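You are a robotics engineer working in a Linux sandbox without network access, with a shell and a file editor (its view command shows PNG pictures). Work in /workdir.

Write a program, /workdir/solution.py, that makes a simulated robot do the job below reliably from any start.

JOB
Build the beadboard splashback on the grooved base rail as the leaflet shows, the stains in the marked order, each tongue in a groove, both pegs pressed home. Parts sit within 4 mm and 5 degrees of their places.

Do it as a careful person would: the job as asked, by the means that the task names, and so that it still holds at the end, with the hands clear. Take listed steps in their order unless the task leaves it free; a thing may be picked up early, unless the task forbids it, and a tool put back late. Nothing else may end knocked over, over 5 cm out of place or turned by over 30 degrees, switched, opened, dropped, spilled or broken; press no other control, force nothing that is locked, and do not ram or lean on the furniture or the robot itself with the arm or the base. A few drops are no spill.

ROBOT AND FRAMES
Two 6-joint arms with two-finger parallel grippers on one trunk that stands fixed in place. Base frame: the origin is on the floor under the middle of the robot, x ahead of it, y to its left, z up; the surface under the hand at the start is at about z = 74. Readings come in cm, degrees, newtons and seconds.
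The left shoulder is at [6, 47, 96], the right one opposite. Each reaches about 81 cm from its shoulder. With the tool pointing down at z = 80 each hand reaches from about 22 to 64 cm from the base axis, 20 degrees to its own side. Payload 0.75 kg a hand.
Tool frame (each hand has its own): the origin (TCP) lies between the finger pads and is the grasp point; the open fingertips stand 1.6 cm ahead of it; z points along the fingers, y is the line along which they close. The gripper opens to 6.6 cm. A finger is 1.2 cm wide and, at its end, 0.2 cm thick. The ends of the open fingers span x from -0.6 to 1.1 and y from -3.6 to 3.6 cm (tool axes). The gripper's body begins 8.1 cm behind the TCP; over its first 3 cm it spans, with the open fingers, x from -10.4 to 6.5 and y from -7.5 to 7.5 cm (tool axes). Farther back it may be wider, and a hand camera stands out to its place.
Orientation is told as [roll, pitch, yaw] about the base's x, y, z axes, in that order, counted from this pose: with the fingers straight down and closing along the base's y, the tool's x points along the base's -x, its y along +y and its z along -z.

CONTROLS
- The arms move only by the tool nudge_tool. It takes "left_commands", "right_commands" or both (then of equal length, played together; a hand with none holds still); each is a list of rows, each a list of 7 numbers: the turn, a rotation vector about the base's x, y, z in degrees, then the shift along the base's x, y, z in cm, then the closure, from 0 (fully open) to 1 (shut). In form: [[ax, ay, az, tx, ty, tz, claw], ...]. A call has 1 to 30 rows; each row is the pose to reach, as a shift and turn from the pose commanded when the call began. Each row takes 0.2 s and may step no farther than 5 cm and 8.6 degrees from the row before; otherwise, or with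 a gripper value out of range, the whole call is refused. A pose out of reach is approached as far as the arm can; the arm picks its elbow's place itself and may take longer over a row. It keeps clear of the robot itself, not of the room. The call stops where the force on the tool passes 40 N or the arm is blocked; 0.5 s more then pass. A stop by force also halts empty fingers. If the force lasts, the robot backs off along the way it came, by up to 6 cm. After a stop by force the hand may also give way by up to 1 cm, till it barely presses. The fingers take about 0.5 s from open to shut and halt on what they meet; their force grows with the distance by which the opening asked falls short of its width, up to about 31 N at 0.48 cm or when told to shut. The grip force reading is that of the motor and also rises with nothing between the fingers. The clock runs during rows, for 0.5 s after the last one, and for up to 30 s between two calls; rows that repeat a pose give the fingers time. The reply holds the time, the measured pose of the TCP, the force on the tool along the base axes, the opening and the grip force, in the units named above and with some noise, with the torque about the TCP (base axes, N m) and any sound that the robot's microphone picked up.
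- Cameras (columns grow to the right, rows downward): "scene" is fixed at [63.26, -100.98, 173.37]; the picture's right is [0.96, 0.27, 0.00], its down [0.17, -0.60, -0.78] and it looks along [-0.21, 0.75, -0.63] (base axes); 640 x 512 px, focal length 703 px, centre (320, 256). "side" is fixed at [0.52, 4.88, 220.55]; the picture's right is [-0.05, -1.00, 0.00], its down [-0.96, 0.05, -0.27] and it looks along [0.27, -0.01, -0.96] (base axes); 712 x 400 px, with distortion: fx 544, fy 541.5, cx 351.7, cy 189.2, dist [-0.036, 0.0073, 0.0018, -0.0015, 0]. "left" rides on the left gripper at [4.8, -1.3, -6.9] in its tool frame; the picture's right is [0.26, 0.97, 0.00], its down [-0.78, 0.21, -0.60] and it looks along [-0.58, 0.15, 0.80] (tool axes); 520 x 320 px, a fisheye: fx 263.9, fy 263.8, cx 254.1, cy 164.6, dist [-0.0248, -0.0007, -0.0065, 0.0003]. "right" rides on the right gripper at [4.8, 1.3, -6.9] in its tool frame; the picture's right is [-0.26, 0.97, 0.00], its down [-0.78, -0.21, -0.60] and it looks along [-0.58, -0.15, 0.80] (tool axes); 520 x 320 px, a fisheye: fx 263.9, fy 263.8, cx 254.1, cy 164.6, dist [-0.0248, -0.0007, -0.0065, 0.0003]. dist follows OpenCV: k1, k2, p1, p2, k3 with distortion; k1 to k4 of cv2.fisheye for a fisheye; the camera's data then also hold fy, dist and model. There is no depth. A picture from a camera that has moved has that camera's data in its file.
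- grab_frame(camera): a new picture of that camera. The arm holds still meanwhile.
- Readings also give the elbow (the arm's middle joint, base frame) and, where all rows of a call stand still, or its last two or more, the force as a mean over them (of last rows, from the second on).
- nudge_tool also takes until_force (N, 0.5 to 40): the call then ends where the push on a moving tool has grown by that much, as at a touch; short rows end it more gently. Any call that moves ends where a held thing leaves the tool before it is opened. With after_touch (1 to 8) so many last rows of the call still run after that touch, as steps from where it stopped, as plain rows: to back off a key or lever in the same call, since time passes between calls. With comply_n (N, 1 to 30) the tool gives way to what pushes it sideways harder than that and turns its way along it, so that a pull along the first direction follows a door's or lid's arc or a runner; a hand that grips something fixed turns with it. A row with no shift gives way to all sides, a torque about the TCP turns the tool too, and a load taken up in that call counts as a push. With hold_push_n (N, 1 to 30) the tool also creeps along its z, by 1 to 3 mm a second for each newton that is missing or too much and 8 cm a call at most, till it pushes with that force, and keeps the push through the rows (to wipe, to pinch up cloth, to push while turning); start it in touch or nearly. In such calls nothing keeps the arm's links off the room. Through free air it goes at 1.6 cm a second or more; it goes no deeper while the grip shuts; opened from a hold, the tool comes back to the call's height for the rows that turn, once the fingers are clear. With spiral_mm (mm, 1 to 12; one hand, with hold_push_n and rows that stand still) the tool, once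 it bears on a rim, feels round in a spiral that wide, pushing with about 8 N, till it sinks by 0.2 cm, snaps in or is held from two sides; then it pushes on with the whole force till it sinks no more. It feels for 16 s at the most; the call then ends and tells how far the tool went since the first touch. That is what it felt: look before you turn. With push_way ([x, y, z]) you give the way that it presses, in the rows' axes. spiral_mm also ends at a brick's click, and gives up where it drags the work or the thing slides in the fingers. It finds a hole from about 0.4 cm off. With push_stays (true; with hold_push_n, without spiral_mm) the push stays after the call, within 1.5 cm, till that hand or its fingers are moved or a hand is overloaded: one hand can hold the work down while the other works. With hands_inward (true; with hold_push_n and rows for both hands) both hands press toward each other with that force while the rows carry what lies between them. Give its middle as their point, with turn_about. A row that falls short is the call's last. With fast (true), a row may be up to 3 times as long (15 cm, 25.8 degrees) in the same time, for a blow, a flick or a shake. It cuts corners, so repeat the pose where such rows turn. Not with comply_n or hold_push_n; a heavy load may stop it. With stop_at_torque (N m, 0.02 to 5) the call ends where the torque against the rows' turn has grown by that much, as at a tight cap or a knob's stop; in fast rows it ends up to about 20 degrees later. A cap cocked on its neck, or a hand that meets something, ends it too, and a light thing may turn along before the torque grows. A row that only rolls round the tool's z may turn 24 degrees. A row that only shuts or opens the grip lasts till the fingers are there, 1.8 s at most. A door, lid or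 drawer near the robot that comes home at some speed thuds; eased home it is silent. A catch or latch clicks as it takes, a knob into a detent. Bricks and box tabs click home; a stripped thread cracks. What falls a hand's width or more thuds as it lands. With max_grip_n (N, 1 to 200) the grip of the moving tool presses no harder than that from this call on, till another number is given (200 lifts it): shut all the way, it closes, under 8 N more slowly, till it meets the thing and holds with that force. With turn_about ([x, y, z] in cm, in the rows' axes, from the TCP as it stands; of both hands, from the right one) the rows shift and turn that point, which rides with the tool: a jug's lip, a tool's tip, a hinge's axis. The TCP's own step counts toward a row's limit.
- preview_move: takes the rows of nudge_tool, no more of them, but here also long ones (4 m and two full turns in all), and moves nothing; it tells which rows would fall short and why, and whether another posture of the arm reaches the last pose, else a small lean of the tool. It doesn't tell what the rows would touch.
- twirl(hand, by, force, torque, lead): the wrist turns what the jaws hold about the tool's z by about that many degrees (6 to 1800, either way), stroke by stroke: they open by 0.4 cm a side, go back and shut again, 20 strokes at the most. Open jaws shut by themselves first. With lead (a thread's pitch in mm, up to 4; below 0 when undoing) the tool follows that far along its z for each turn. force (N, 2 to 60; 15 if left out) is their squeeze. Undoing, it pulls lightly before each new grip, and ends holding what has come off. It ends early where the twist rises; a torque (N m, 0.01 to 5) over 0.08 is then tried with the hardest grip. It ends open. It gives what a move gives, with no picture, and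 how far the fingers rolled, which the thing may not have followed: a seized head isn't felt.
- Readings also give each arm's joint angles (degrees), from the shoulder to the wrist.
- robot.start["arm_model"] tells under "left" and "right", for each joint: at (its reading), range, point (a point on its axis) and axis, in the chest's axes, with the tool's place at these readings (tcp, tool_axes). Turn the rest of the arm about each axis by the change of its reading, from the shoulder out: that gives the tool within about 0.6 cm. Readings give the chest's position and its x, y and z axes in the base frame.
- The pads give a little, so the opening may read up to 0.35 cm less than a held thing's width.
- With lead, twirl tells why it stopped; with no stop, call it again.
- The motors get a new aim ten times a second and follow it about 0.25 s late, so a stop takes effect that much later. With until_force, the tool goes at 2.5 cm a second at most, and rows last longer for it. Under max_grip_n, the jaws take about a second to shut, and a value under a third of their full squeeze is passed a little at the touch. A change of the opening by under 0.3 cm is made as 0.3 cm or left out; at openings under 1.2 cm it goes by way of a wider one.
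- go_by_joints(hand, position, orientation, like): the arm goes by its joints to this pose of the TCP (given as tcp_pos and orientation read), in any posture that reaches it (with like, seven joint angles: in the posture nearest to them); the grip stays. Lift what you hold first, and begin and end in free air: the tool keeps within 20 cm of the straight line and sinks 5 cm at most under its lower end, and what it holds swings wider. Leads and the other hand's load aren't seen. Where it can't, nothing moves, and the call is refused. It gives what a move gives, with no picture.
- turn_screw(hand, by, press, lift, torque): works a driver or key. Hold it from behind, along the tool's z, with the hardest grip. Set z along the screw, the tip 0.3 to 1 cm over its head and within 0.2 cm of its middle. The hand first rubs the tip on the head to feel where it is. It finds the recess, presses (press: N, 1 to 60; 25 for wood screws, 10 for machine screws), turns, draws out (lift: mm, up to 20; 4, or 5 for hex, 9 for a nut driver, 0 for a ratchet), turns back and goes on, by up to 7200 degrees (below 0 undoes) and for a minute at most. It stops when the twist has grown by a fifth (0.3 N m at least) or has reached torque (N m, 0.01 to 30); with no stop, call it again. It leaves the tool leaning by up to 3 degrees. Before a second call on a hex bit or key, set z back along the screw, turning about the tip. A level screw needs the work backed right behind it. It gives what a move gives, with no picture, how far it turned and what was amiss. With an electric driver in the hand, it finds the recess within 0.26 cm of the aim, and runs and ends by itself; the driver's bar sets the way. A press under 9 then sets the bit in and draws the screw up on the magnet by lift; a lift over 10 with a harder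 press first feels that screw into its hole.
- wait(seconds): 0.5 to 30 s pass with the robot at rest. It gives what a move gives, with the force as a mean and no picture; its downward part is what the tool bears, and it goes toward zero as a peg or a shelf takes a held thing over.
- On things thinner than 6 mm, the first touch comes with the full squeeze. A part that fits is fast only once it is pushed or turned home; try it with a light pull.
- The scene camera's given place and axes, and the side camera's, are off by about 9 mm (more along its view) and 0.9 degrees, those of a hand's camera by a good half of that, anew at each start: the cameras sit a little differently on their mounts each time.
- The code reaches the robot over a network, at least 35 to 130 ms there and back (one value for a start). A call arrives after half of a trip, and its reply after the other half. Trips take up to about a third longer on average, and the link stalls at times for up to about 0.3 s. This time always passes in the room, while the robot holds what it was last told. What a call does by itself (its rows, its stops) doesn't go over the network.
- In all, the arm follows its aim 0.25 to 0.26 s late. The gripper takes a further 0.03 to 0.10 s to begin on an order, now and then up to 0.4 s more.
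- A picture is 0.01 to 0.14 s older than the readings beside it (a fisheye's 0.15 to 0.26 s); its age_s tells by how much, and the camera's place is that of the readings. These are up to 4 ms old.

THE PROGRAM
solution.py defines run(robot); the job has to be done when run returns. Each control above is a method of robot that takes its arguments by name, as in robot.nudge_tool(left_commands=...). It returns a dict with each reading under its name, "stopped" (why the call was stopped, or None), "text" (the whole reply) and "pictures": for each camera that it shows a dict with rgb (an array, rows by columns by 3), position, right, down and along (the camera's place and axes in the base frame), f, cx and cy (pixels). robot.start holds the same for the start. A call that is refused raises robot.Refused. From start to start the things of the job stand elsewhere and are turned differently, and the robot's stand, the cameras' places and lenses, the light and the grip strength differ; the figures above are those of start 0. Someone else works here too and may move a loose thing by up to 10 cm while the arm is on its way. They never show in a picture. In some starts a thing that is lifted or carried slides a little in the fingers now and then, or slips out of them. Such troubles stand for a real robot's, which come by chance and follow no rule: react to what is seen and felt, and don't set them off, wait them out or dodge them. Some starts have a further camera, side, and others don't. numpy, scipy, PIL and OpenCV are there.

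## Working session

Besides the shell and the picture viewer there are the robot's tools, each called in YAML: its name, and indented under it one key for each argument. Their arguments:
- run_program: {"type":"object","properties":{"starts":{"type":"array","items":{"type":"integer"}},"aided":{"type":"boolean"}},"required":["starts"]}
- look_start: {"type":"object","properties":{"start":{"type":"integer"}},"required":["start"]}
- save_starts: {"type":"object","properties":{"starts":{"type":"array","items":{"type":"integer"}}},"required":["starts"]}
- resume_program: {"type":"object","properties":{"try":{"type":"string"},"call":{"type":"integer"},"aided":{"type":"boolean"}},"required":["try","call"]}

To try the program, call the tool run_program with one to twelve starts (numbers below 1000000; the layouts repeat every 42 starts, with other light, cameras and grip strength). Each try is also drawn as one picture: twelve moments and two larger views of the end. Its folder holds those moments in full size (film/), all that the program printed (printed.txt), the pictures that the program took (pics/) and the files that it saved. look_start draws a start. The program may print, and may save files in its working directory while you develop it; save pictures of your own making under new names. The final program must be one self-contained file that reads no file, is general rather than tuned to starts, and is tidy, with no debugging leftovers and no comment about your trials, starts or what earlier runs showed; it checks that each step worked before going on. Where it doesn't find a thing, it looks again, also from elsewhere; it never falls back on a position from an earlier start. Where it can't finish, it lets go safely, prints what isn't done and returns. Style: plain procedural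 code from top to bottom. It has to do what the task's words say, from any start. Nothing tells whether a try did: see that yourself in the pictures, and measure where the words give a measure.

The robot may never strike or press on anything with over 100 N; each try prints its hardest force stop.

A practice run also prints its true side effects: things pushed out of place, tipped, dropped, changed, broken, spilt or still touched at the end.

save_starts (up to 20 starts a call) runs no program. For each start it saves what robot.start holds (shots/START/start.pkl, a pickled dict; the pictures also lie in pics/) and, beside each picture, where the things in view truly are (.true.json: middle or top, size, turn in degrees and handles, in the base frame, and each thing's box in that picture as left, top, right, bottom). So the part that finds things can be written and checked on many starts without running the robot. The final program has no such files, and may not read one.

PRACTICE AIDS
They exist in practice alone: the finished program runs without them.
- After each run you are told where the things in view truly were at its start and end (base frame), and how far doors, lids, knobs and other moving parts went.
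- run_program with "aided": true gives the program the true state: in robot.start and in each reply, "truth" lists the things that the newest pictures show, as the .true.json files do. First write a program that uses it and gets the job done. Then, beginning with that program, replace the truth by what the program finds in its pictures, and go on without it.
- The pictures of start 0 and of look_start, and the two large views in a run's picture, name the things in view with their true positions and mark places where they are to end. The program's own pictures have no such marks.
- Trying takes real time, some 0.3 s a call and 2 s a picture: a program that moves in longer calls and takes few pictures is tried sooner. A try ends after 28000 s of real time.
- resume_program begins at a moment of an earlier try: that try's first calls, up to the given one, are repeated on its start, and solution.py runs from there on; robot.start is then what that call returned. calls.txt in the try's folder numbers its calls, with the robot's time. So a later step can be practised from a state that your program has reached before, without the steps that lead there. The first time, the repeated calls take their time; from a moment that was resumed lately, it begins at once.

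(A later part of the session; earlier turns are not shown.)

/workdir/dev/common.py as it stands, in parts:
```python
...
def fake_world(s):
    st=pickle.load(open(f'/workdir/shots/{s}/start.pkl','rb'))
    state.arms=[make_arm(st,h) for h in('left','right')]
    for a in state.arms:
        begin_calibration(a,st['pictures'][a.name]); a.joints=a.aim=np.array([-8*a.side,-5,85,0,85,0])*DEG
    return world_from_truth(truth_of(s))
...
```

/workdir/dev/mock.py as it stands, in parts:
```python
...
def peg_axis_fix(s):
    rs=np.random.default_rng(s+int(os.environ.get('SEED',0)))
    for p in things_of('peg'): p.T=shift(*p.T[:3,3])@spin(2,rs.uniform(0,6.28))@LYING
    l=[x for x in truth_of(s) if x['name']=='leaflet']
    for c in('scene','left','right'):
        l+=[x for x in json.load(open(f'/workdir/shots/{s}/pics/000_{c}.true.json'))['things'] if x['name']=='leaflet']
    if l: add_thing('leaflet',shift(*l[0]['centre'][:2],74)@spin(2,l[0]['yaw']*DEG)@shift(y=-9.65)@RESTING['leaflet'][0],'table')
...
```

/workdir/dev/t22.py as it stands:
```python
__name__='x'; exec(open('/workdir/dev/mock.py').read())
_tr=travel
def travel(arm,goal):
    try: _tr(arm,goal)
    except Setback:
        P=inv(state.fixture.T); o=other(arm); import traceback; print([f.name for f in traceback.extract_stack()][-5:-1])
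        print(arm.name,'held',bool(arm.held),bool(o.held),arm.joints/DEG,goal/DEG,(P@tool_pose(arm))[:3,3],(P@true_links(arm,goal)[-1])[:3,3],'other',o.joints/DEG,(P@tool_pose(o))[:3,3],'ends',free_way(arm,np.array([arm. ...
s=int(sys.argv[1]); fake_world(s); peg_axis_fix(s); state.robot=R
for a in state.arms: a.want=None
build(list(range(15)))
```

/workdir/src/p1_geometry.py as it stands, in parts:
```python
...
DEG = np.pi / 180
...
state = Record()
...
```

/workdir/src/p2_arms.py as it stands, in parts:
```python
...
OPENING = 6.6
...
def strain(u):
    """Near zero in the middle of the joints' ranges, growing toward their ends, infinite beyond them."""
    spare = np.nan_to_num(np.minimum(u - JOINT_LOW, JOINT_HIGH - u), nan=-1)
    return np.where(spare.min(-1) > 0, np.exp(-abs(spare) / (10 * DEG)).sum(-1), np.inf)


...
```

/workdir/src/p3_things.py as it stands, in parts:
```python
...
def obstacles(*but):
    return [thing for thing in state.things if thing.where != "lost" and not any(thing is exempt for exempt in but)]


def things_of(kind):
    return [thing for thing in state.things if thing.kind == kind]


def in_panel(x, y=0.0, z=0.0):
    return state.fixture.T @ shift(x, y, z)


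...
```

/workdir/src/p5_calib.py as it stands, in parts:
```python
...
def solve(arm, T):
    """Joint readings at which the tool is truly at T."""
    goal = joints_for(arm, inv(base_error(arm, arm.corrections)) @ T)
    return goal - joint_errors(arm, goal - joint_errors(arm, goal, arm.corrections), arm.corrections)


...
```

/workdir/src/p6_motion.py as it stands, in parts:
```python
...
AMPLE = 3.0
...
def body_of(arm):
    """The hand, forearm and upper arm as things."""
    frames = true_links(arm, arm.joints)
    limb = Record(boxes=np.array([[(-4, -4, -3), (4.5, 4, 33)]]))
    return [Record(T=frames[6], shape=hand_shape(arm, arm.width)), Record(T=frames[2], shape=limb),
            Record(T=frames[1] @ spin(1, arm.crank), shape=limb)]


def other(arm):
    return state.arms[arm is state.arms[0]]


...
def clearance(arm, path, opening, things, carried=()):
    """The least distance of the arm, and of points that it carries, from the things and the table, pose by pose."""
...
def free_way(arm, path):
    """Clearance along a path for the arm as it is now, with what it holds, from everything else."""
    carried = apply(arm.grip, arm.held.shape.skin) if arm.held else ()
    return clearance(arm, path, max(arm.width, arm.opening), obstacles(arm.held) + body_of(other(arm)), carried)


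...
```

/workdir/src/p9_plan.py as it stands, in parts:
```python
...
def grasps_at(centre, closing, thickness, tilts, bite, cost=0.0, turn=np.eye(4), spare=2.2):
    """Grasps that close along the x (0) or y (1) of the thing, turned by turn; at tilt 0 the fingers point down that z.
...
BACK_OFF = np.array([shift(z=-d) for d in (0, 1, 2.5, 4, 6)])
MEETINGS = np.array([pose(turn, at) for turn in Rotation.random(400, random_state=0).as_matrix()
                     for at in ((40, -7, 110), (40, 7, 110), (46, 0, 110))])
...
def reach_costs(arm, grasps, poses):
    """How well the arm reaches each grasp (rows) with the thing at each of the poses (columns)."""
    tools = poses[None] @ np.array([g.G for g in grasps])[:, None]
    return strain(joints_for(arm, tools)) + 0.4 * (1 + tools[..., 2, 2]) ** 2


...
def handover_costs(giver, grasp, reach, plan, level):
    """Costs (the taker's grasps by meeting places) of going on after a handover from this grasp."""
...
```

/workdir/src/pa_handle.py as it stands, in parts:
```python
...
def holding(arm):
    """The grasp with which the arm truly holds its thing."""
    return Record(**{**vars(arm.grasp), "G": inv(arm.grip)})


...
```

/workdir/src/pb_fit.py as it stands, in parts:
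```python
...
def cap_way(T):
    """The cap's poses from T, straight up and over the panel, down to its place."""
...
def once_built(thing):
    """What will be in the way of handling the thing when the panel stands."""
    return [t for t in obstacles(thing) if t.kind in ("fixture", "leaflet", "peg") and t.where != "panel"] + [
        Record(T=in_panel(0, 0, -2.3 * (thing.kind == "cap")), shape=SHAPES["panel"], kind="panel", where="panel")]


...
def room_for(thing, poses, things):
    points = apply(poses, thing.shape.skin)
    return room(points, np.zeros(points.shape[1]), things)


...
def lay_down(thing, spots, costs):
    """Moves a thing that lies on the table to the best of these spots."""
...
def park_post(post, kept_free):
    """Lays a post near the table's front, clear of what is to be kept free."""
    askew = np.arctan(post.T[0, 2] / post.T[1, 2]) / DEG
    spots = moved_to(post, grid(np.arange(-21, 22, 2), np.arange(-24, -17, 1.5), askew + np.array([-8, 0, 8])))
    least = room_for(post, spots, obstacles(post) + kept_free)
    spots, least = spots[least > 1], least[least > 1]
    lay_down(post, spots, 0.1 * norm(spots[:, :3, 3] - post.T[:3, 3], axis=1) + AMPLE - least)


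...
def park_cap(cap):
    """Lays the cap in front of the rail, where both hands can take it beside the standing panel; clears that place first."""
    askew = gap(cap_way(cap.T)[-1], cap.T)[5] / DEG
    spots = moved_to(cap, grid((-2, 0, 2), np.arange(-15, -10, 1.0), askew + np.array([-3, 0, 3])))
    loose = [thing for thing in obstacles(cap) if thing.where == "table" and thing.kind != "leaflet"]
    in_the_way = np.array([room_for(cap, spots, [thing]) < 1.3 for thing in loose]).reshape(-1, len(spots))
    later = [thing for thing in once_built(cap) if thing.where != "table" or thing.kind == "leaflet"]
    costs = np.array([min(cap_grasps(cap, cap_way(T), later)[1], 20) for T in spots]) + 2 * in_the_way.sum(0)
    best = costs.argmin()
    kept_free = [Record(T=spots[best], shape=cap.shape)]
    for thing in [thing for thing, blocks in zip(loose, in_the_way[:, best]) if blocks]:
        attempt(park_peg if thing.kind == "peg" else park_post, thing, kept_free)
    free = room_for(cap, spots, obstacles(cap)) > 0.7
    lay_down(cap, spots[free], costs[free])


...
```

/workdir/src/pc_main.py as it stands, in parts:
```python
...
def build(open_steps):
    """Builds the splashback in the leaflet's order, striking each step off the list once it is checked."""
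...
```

```bash
cd /workdir; python3 - <<'E'
def sub(f,a,b,n=1):
    s=open(f).read(); assert a in s,(f,a); open(f,'w').write(s.replace(a,b) if n==0 else s.replace(a,b,n))
sub('src/pb_fit.py','''    least = room_for(post, spots, obstacles(post) + kept_free)
    spots, least = spots[least > 1], least[least > 1]
    lay_down(post, spots, 0.1 * norm(spots[:, :3, 3] - post.T[:3, 3], axis=1) + AMPLE - least)''','''    spots = spots[(room_for(post, spots, obstacles(post)) > 1) & (room_for(post, spots, kept_free) > 2.8)]
    lay_down(post, spots, 0.1 * norm(spots[:, :3, 3] - post.T[:3, 3], axis=1))''')
sub('src/pb_fit.py','room_for(cap, spots, [thing]) < 1.3 for thing in loose]','room_for(cap, spots, [thing]) < (1.3 if thing.kind == "peg" else 2.4)\n                           for thing in loose]')
E
cat > dev/t24.py <<'E'
__name__='x'; exec(open('/workdir/dev/mock.py').read())
st=pickle.load(open('shots/0/start.pkl','rb')); print(st['arm_model']['left']['range'])
fake_world(2); cap=things_of('cap')[0]; cap.T=in_panel(0,-12,1.1); way=cap_way(cap.T); arm=state.arms[0]
for x in (21,24.5):
  for g in grasps_at((-x,0,0),1,3.6,[-50,-45,-40,-30,30,40,45,50],.5,spare=1.8):
    u=solve(arm,way@g.G)
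    if np.isfinite(u).all(): print(x,g.G[:3,2],g.G[:3,0],(u[[0,-2]]/DEG).round().tolist(),clearance(arm,u[:1],5.4,[cap]),clearance(arm,u,3.6,once_built(cap)).min())
E
python3 dev/t24.py
cat > dev/t25.py <<'E'
__name__='x'; exec(open('/workdir/dev/mock.py').read())
_h=hand_over
def hand_over(giver,plan,level):
    try: return _h(giver,plan,level)
    except Setback:
        thing, taker, held = giver.held, other(giver), holding(giver)
        r=reach_costs(giver, [held], MEETINGS)[0]; costs = handover_costs(giver, held, r, plan, level); print(level,'held',held.G[:3,3],held.G[:3,2],np.isfinite(r).sum(),np.isfinite(costs).sum(),[np.isfinite(o[a.name]).sum() for o in plan.onward for a in state.arms])
        for best in np.argsort(costs, axis=None)[:min(6, np.isfinite(costs).sum())]:
            g, m = np.unravel_index(best, costs.shape); grasp, meeting = plan.grasps[g], MEETINGS[m]
            giving, taking = solve(giver, meeting @ held.G @ BACK_OFF), solve(taker, meeting @ grasp.G @ BACK_OFF); posed = Record(**{**vars(giver), "joints": giving[0]})
            print(costs[g,m],strain(np.r_[giving, taking]).max(),free_way(giver, giving[:1]).min(), clearance(giver, giving, OPENING, obstacles(thing)).min(), clearance(taker, taking, grasp.opening, obstacles(thing) + body_of(posed)).min())
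        sys.exit()
s=int(sys.argv[1]); fake_world(s); peg_axis_fix(s); state.robot=R
for a in state.arms: a.want=None
build(list(range(15)))
E
export OMP_NUM_THREADS=1 OPENBLAS_NUM_THREADS=1; (python3 dev/t25.py 25; python3 dev/t22.py 20) & python3 dev/t25.py 20; wait
```

```text
[[-175.0, 175.0], [-104.0, 70.0], [0.0, 0.0], [2.0, 178.0], [-175.0, 175.0], [-105.0, 126.0], [-175.0, 175.0]]
21 [ 0.77  0.   -0.64] [-0.64  0.   -0.77] [[-27.0, 49.0, 89.0, -76.0, 45.0, 123.0], [-21.0, 53.0, 37.0, -48.0, 74.0, 75.0]] [0.44] -1.585178549509906
21 [ 0.77  0.   -0.64] [0.64 0.   0.77] [[-27.0, 49.0, 90.0, -76.0, 45.0, -57.0], [-21.0, 52.0, 38.0, -48.0, 74.0, -104.0]] [-1.14] -2.8620336307318923
21 [ 0.71  0.   -0.71] [-0.71  0.   -0.71] [[-28.0, 48.0, 88.0, -68.0, 42.0, 114.0], [-23.0, 55.0, 28.0, -42.0, 79.0, 69.0]] [0.45] -1.2624506445897743
21 [ 0.71  0.   -0.71] [0.71 0.   0.71] [[-28.0, 48.0, 88.0, -68.0, 42.0, -65.0], [-22.0, 55.0, 31.0, -42.0, 78.0, -109.0]] [0.05] -3.1514718625761504
21 [ 0.64  0.   -0.77] [0.77 0.   0.64] [[-29.0, 47.0, 87.0, -59.0, 41.0, -74.0], [-24.0, 61.0, 15.0, -36.0, 86.0, -117.0]] [0.4] -1.971435167365263
24.5 [ 0.77  0.   -0.64] [-0.64  0.   -0.77] [[-23.0, 47.0, 94.0, -76.0, 47.0, 127.0], [-18.0, 48.0, 45.0, -49.0, 74.0, 81.0]] [0.44] -2.4815035608549723
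24.5 [ 0.77  0.   -0.64] [0.64 0.   0.77] [[-23.0, 47.0, 94.0, -76.0, 47.0, -53.0], [-18.0, 48.0, 46.0, -49.0, 74.0, -99.0]] [-1.14] -2.8620336307319065
24.5 [ 0.71  0.   -0.71] [-0.71  0.   -0.71] [[-24.0, 46.0, 93.0, -69.0, 44.0, 119.0], [-19.0, 49.0, 40.0, -43.0, 77.0, 76.0]] [0.45] -1.6958369439657561
24.5 [ 0.71  0.   -0.71] [0.71 0.   0.71] [[-24.0, 46.0, 93.0, -69.0, 44.0, -60.0], [-19.0, 49.0, 41.0, -43.0, 76.0, -103.0]] [0.05] -3.1514718625761646
24.5 [ 0.64  0.   -0.77] [-0.77  0.   -0.64] [[-26.0, 45.0, 91.0, -61.0, 42.0, 111.0], [-21.0, 52.0, 33.0, -38.0, 81.0, 71.0]] [0.47] -0.9284674596062645
24.5 [ 0.64  0.   -0.77] [0.77 0.   0.64] [[-26.0, 45.0, 92.0, -61.0, 42.0, -69.0], [-20.0, 51.0, 35.0, -38.0, 80.0, -108.0]] [0.4] -1.9714351673652915
1 held [0.13 0.   1.8 ] [-0.97  0.   -0.26] 308 0 [np.int64(37), np.int64(0), np.int64(37), np.int64(132), np.int64(176), np.int64(132)]
0 held [-0.06 -0.    1.92] [-0.71  0.   -0.71] 315 0 [np.int64(13), np.int64(20), np.int64(156), np.int64(150)]
['g', 'set_board', 'push_board', 'poke']
right held False False [ 20.85  53.2   45.3   44.94  69.3  -81.12] [  37.66   45.21   83.01  -64.03   18.68 -120.39] [21.48 -0.   16.67] [22.55 -0.76  6.46] other [-18.  -8.  85.   0.  85.   0.] [-26.54 -18.2   40.31] ends [0.23 0.58] o ends [3. 3.] 0 0
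```

```bash
cd /workdir; ls; ls src dev runs; wc -l src/*.py; cat src/p1*.py src/p2*.py src/p3*.py
```

```text
__pycache__
dev
pics
runs
shots
solution.py
src
start0
v
dev:
ba1.py
ba1_init.pkl
ba2.pkl
ba2.py
cal.pkl
common.py
exp1.py
exp10.py
exp2.py
exp3.py
exp4.py
exp5.py
exp6.py
exp7.py
exp8.py
exp9.py
fing.pkl
fing.py
hooks.py
kin0.py
lag.pkl
lib0.py
lib1.py
mk.sh
mock.py
mockall.sh
sheet.py
t1.py
t10.py
t11.py
t12.py
t13.py
t14.py
t15.py
t16.py
t17.py
t18.py
t19.py
t2.py
t20.py
t21.py
t22.py
t23.py
t24.py
t25.py
t3.py
t4.py
t5.py
t6.py
t7.py
t8.py
t9.py
trk0.py
v.py
vis0.py

runs:
004_start2
005_start0
006_start1
006_start2
006_start3
007_start0
007_start1
007_start2
008_start3
008_start4
009_start3
010_start0
011_start0
012_start0
013_start0
014_start0
015_start0
016_start0
017_start0
018_start0

src:
p1_geometry.py
p2_arms.py
p3_things.py
p4_vision.py
p5_calib.py
p6_motion.py
p7_look.py
p8_find.py
p9_plan.py
pa_handle.py
pb_fit.py
pc_main.py
   84 src/p1_geometry.py
   94 src/p2_arms.py
   85 src/p3_things.py
  210 src/p4_vision.py
  155 src/p5_calib.py
  218 src/p6_motion.py
  104 src/p7_look.py
  169 src/p8_find.py
  167 src/p9_plan.py
  140 src/pa_handle.py
  367 src/pb_fit.py
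  136 src/pc_main.py
 1929 total
"""Builds the beadboard splashback with two arms. Lengths are in cm, angles in radians."""
import time
from types import SimpleNamespace as Record

import cv2
import numpy as np
from numpy.linalg import inv, norm
from scipy.spatial.transform import Rotation

DEG = np.pi / 180
TABLE = 74.0
UP = np.array([0.0, 0.0, 1.0])

state = Record()


class GiveUp(Exception):
    """Raised with the reason why the job cannot be finished."""


# ---------------------------------------------------------------- poses

def pose(turn=None, at=(0, 0, 0)):
    T = np.eye(4)
    T[:3, 3] = at
    if turn is not None:
        T[:3, :3] = turn
    return T


def shift(x=0.0, y=0.0, z=0.0):
    return pose(at=(x, y, z))


def spin(axis, angle):
    """Turn about a coordinate axis; takes an array of angles too."""
    angle = np.asarray(angle, float)
    T = np.broadcast_to(np.eye(4), angle.shape + (4, 4)).copy()
    i, j = (axis + 1) % 3, (axis + 2) % 3
    T[..., i, i] = T[..., j, j] = np.cos(angle)
    T[..., j, i] = np.sin(angle)
    T[..., i, j] = -T[..., j, i]
    return T


def twist(v):
    """Pose from a shift and a rotation vector."""
    return pose(Rotation.from_rotvec(v[3:]).as_matrix(), v[:3])


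def untwist(T):
    return np.r_[T[:3, 3], Rotation.from_matrix(T[:3, :3]).as_rotvec()]


def gap(A, B):
    """Shift and rotation vector from pose B to pose A, in the base's axes."""
    return np.r_[A[:3, 3] - B[:3, 3], Rotation.from_matrix(A[:3, :3] @ B[:3, :3].T).as_rotvec()]


def nudged(T, v):
    """Pose T shifted and turned about its own origin, in the base's axes."""
    return pose(Rotation.from_rotvec(v[3:]).as_matrix() @ T[:3, :3], T[:3, 3] + v[:3])


def apply(T, points):
    return np.asarray(points, float) @ np.swapaxes(T[..., :3, :3], -1, -2) + (
        T[:3, 3] if T.ndim == 2 else T[..., None, :3, 3])


def unit(v):
    return v / (norm(v, axis=-1, keepdims=True) + 1e-12)


def grid(*axes):
    return np.stack(np.meshgrid(*axes, indexing="ij"), -1).reshape(-1, len(axes)).astype(float)


def between(A, B, step=1.0, turn=4 * DEG):
    """Poses on the straight line from A to B, both included."""
    v = gap(B, A)
    n = int(max(1, np.ceil(norm(v[:3]) / step), np.ceil(norm(v[3:]) / turn)))
    return np.array([nudged(A, v * k / n) for k in range(n + 1)])


# ---------------------------------------------------------------- arms

REAL_JOINTS = [0, 1, 3, 4, 5, 6]
JOINT_LOW = np.array([-120, -70, 24, -160, 14, -168]) * DEG
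JOINT_HIGH = np.array([120, 68, 165, 160, 118, 168]) * DEG
SAG = np.array([0, -0.15, -0.17, -0.55, -0.45, 0])
FRICTION = np.array([0.25, 0.2, 0.45, 0.12, 0.12, 0.28])
OPENING = 6.6


def make_arm(start, name):
    model = start["arm_model"][name]
    points = np.array(model["point"]) + start["chest position"]
    side = 1 if name == "left" else -1
    upper = points[3] - points[1]
    arm = Record(name=name, side=side, shoulder=points[1], signs=np.array([-side, 1, 1, -side, 1, -side]),
                 upper=norm(upper), fore=norm(points[5] - points[3]),
                 crank=np.arctan2(norm(upper[:2]), upper[2]) - model["at"][1] * DEG,
                 hand=norm(np.add(model["tcp"], start["chest position"]) - points[5]),
                 opening=OPENING, held=None, grip=None, slack=np.zeros(6))
    take_reading(arm, start)
    arm.aim, arm.command = arm.joints, arm.joints + lag(arm, arm.joints, arm.slack)
    return arm


def take_reading(arm, reply):
    turn = Rotation.from_euler("xyz", reply[arm.name + "_orientation"], degrees=True).as_matrix()
    rough = np.array(reply[arm.name + "_joint angles"])[REAL_JOINTS] * DEG * arm.signs
    tool = pose(turn @ np.diag([-1.0, 1.0, -1.0]), reply[arm.name + "_tcp_pos"])
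    J = jacobian(arm, rough)
    weights = np.r_[1, 1, 1, 20, 20, 20][:, None] ** 2
    arm.joints = rough + np.linalg.solve(J.T @ (weights * J) + 20 * np.eye(6),
                                         J.T @ (weights[:, 0] * gap(tool, links(arm, rough)[-1])))
    arm.width = reply[arm.name + "_width"]
    arm.wrench = np.r_[reply[arm.name + "_contact_force"], np.multiply(reply[arm.name + "_moment"], 100)]


def links(arm, u):
    """Frames at the six joints and the tool, for joint angles u (an array of them too)."""
    waist = shift(*arm.shoulder) @ spin(2, u[..., 0])
    upper = waist @ spin(1, u[..., 1])
    fore = upper @ shift(arm.upper * np.sin(arm.crank), 0, arm.upper * np.cos(arm.crank)) @ spin(1, u[..., 2])
    roll = fore @ shift(z=arm.fore) @ spin(2, u[..., 3])
    wrist = roll @ spin(1, u[..., 4])
    flange = wrist @ spin(2, u[..., 5])
    return waist, upper, fore, roll, wrist, flange, flange @ shift(z=arm.hand)


def jacobian(arm, u):
    frames = links(arm, u)
    axes = np.stack([F[..., :3, k] for F, k in zip(frames, (2, 1, 1, 2, 1, 2))], -2)
    origins = np.stack([F[..., :3, 3] for F in frames[:6]], -2)
    return np.swapaxes(np.concatenate([np.cross(axes, frames[6][..., None, :3, 3] - origins), axes], -1), -1, -2)


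def joints_for(arm, T):
    """Joint angles that put the tool at T (an array of poses too); NaN where there are none."""
    w = T[..., :3, 3] - arm.hand * T[..., :3, 2] - arm.shoulder
    cosine = ((w ** 2).sum(-1) - arm.upper ** 2 - arm.fore ** 2) / (2 * arm.upper * arm.fore)
    bend = np.arccos(np.where(abs(cosine) < 1, cosine, np.nan))
    waist = np.arctan2(w[..., 1], w[..., 0])
    lift = (np.arctan2(norm(w[..., :2], axis=-1), w[..., 2]) - arm.crank
            - np.arctan2(arm.fore * np.sin(bend), arm.upper + arm.fore * np.cos(bend)))
    elbow = bend + arm.crank
    W = np.swapaxes(spin(2, waist) @ spin(1, lift + elbow), -1, -2) @ T
    return np.stack([waist, lift, elbow, np.arctan2(W[..., 1, 2], W[..., 0, 2]),
                     np.arccos(np.clip(W[..., 2, 2], -1, 1)), np.arctan2(W[..., 2, 1], -W[..., 2, 0])], -1)


def strain(u):
    """Near zero in the middle of the joints' ranges, growing toward their ends, infinite beyond them."""
    spare = np.nan_to_num(np.minimum(u - JOINT_LOW, JOINT_HIGH - u), nan=-1)
    return np.where(spare.min(-1) > 0, np.exp(-abs(spare) / (10 * DEG)).sum(-1), np.inf)


def gravity_torque(arm, u, load=0.0):
    """Torque of the arm's weight about each joint, in N m."""
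    frames = links(arm, u)
    masses = ((1, (2, 0, 20), 0.8), (2, (0, 0, 17), 0.73), (4, (0, 0, 4), 0.12),
              (5, (-1.5, 0, 10), 0.65), (6, (0, 0, 0), load))
    torque = np.zeros(u.shape)
    for link, centre, mass in masses:
        at = frames[link][..., :3, :3] @ np.array(centre, float) + frames[link][..., :3, 3]
        for j, k in list(enumerate((2, 1, 1, 2, 1, 2)))[:link + 1]:
            torque[..., j] -= 0.0981 * mass * np.cross(frames[j][..., :3, k], at - frames[j][..., :3, 3])[..., 2]
    return torque


def lag(arm, u, slack):
    """How far the command must lead the joints; slack (-1 to 1) tells which way each joint last moved."""
    torque = gravity_torque(arm, u)
    return (SAG * torque + slack * (FRICTION + [0, 0.075, 0, 0, 0, 0] * abs(torque))) * DEG


# ---------------------------------------------------------------- things
# The panel's frame: origin under the middle of the rail, x the way the panel grows (left to right),
# y away from the robot, z up. A part's own frame lies like the panel's when the part is in its place.

RAIL_TOP = 4.3
SLOT_FLOOR = 2.6
CAP_TOP = 19.8
POST_X = 23.9
PITCH = 4.4
BOARD_COUNT = 10
RACK_SLOTS = [(x + 2.4 * (i % 2), -19.7 + 5.6 * i) for x in (-36.5, 34.5) for i in range(5)]


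def rectangle(x0, x1, y0, y1):
    return [(x0, y0), (x1, y0), (x1, y1), (x0, y1)]


def circle(radius):
    return [(radius * np.cos(a), radius * np.sin(a)) for a in np.arange(16) * np.pi / 8]


def make_shape(prisms, boxes, spacing=0.35):
    """Samples along the edges of upright prisms (point, direction, two face normals), and solid boxes."""
    samples = []
    for profile, low, high in prisms:
        corners = np.c_[np.array(profile, float), np.zeros(len(profile))]
        sides = np.roll(corners, -1, 0) - corners
        normals = unit(np.cross(sides, UP))
        for k, corner in enumerate(corners):
            edges = [(corner + low * UP, sides[k], normals[k], -UP), (corner + high * UP, sides[k], normals[k], UP)]
            if np.cross(sides[k - 1], sides[k])[2] > 0:
                edges.append((corner + low * UP, (high - low) * UP, normals[k - 1], normals[k]))
            for start, run, first, second in edges:
                n = max(1, round(norm(run) / spacing))
                samples += [(start + run * (i + 0.5) / n, run / n, first, second) for i in range(n)]
    boxes = np.array(boxes, float).reshape(-1, 3, 2).transpose(0, 2, 1)
    skin = [grid(*[np.linspace(a, b, 2 + int((b - a) / 1.1)) for a, b in box.T]) for box in boxes]
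    return Record(samples=np.array(samples), boxes=boxes, skin=np.concatenate(skin))


def block_shape(boxes, spacing=0.35):
    return make_shape([(rectangle(*b[:4]), b[4], b[5]) for b in boxes], boxes, spacing)


POST_BOXES = [(-1.8, 1.8, -1.3, 1.3, -5.35, 7.85), (-1.22, 1.22, -0.55, 0.55, -8.85, -5.35),
              (-1.2, 1.2, -0.6, 0.6, 7.85, 8.85)]
BOARD_HALF = [(-1.9, -0.24), (-2.4, -0.24), (-2.4, -0.6), (1.5, -0.6), (1.95, -0.38), (1.95, -0.2), (2.4, -0.19)]
SHAPES = {
    "fixture": block_shape([(-26.5, 26.5, -2.2, 2.2, 0, RAIL_TOP), (-39.9, -30.7, -21.7, 4.7, 0, 3),
                            (31.1, 40.3, -21.7, 4.7, 0, 3), (-4.2, 4.2, -22.4, -19.6, 0, 2.8)], 0.6),
    "board": make_shape([(BOARD_HALF + [(x, -y) for x, y in BOARD_HALF[::-1]], -8, 8)],
                        [(-2.4, 1.6, -0.6, 0.6, -8, 8), (1.6, 2.4, -0.19, 0.19, -8, 8)]),
    "tongued post": block_shape(POST_BOXES + [(1.8, 2.2, -0.19, 0.19, -5.35, 7.85)]),
    "grooved post": block_shape(POST_BOXES),
    "cap": block_shape([(-26.5, 26.5, -1.8, 1.8, -1.1, 1.1)], 0.5),
    "leaflet": block_shape([(-21, 21, 0, 0.4, 0, 30.4)], 0.8),
    "panel": block_shape([(-26.5, 26.5, -1.8, 1.8, 0, CAP_TOP)], 5),
    "peg": make_shape([(circle(0.8), 0.7, 1.9), (circle(0.35), -1.8, 0.7)],
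                      [(-0.56, 0.56, -0.56, 0.56, 0.7, 1.9), (-0.25, 0.25, -0.25, 0.25, -1.9, 0.7)], 0.2),
}


def add_thing(kind, T, where):
    """Enters a thing in the picture of the world; where is "fixed", "rack", "table", "hand", "panel" or "lost"."""
    thing = Record(kind=kind, shape=SHAPES[kind], T=T, where=where, stain=None)
    state.things.append(thing)
    return thing


def obstacles(*but):
    return [thing for thing in state.things if thing.where != "lost" and not any(thing is exempt for exempt in but)]


def things_of(kind):
    return [thing for thing in state.things if thing.kind == kind]


def in_panel(x, y=0.0, z=0.0):
    return state.fixture.T @ shift(x, y, z)


def board_x(index):
    return 1.8 - POST_X + 2.4 + PITCH * index
```

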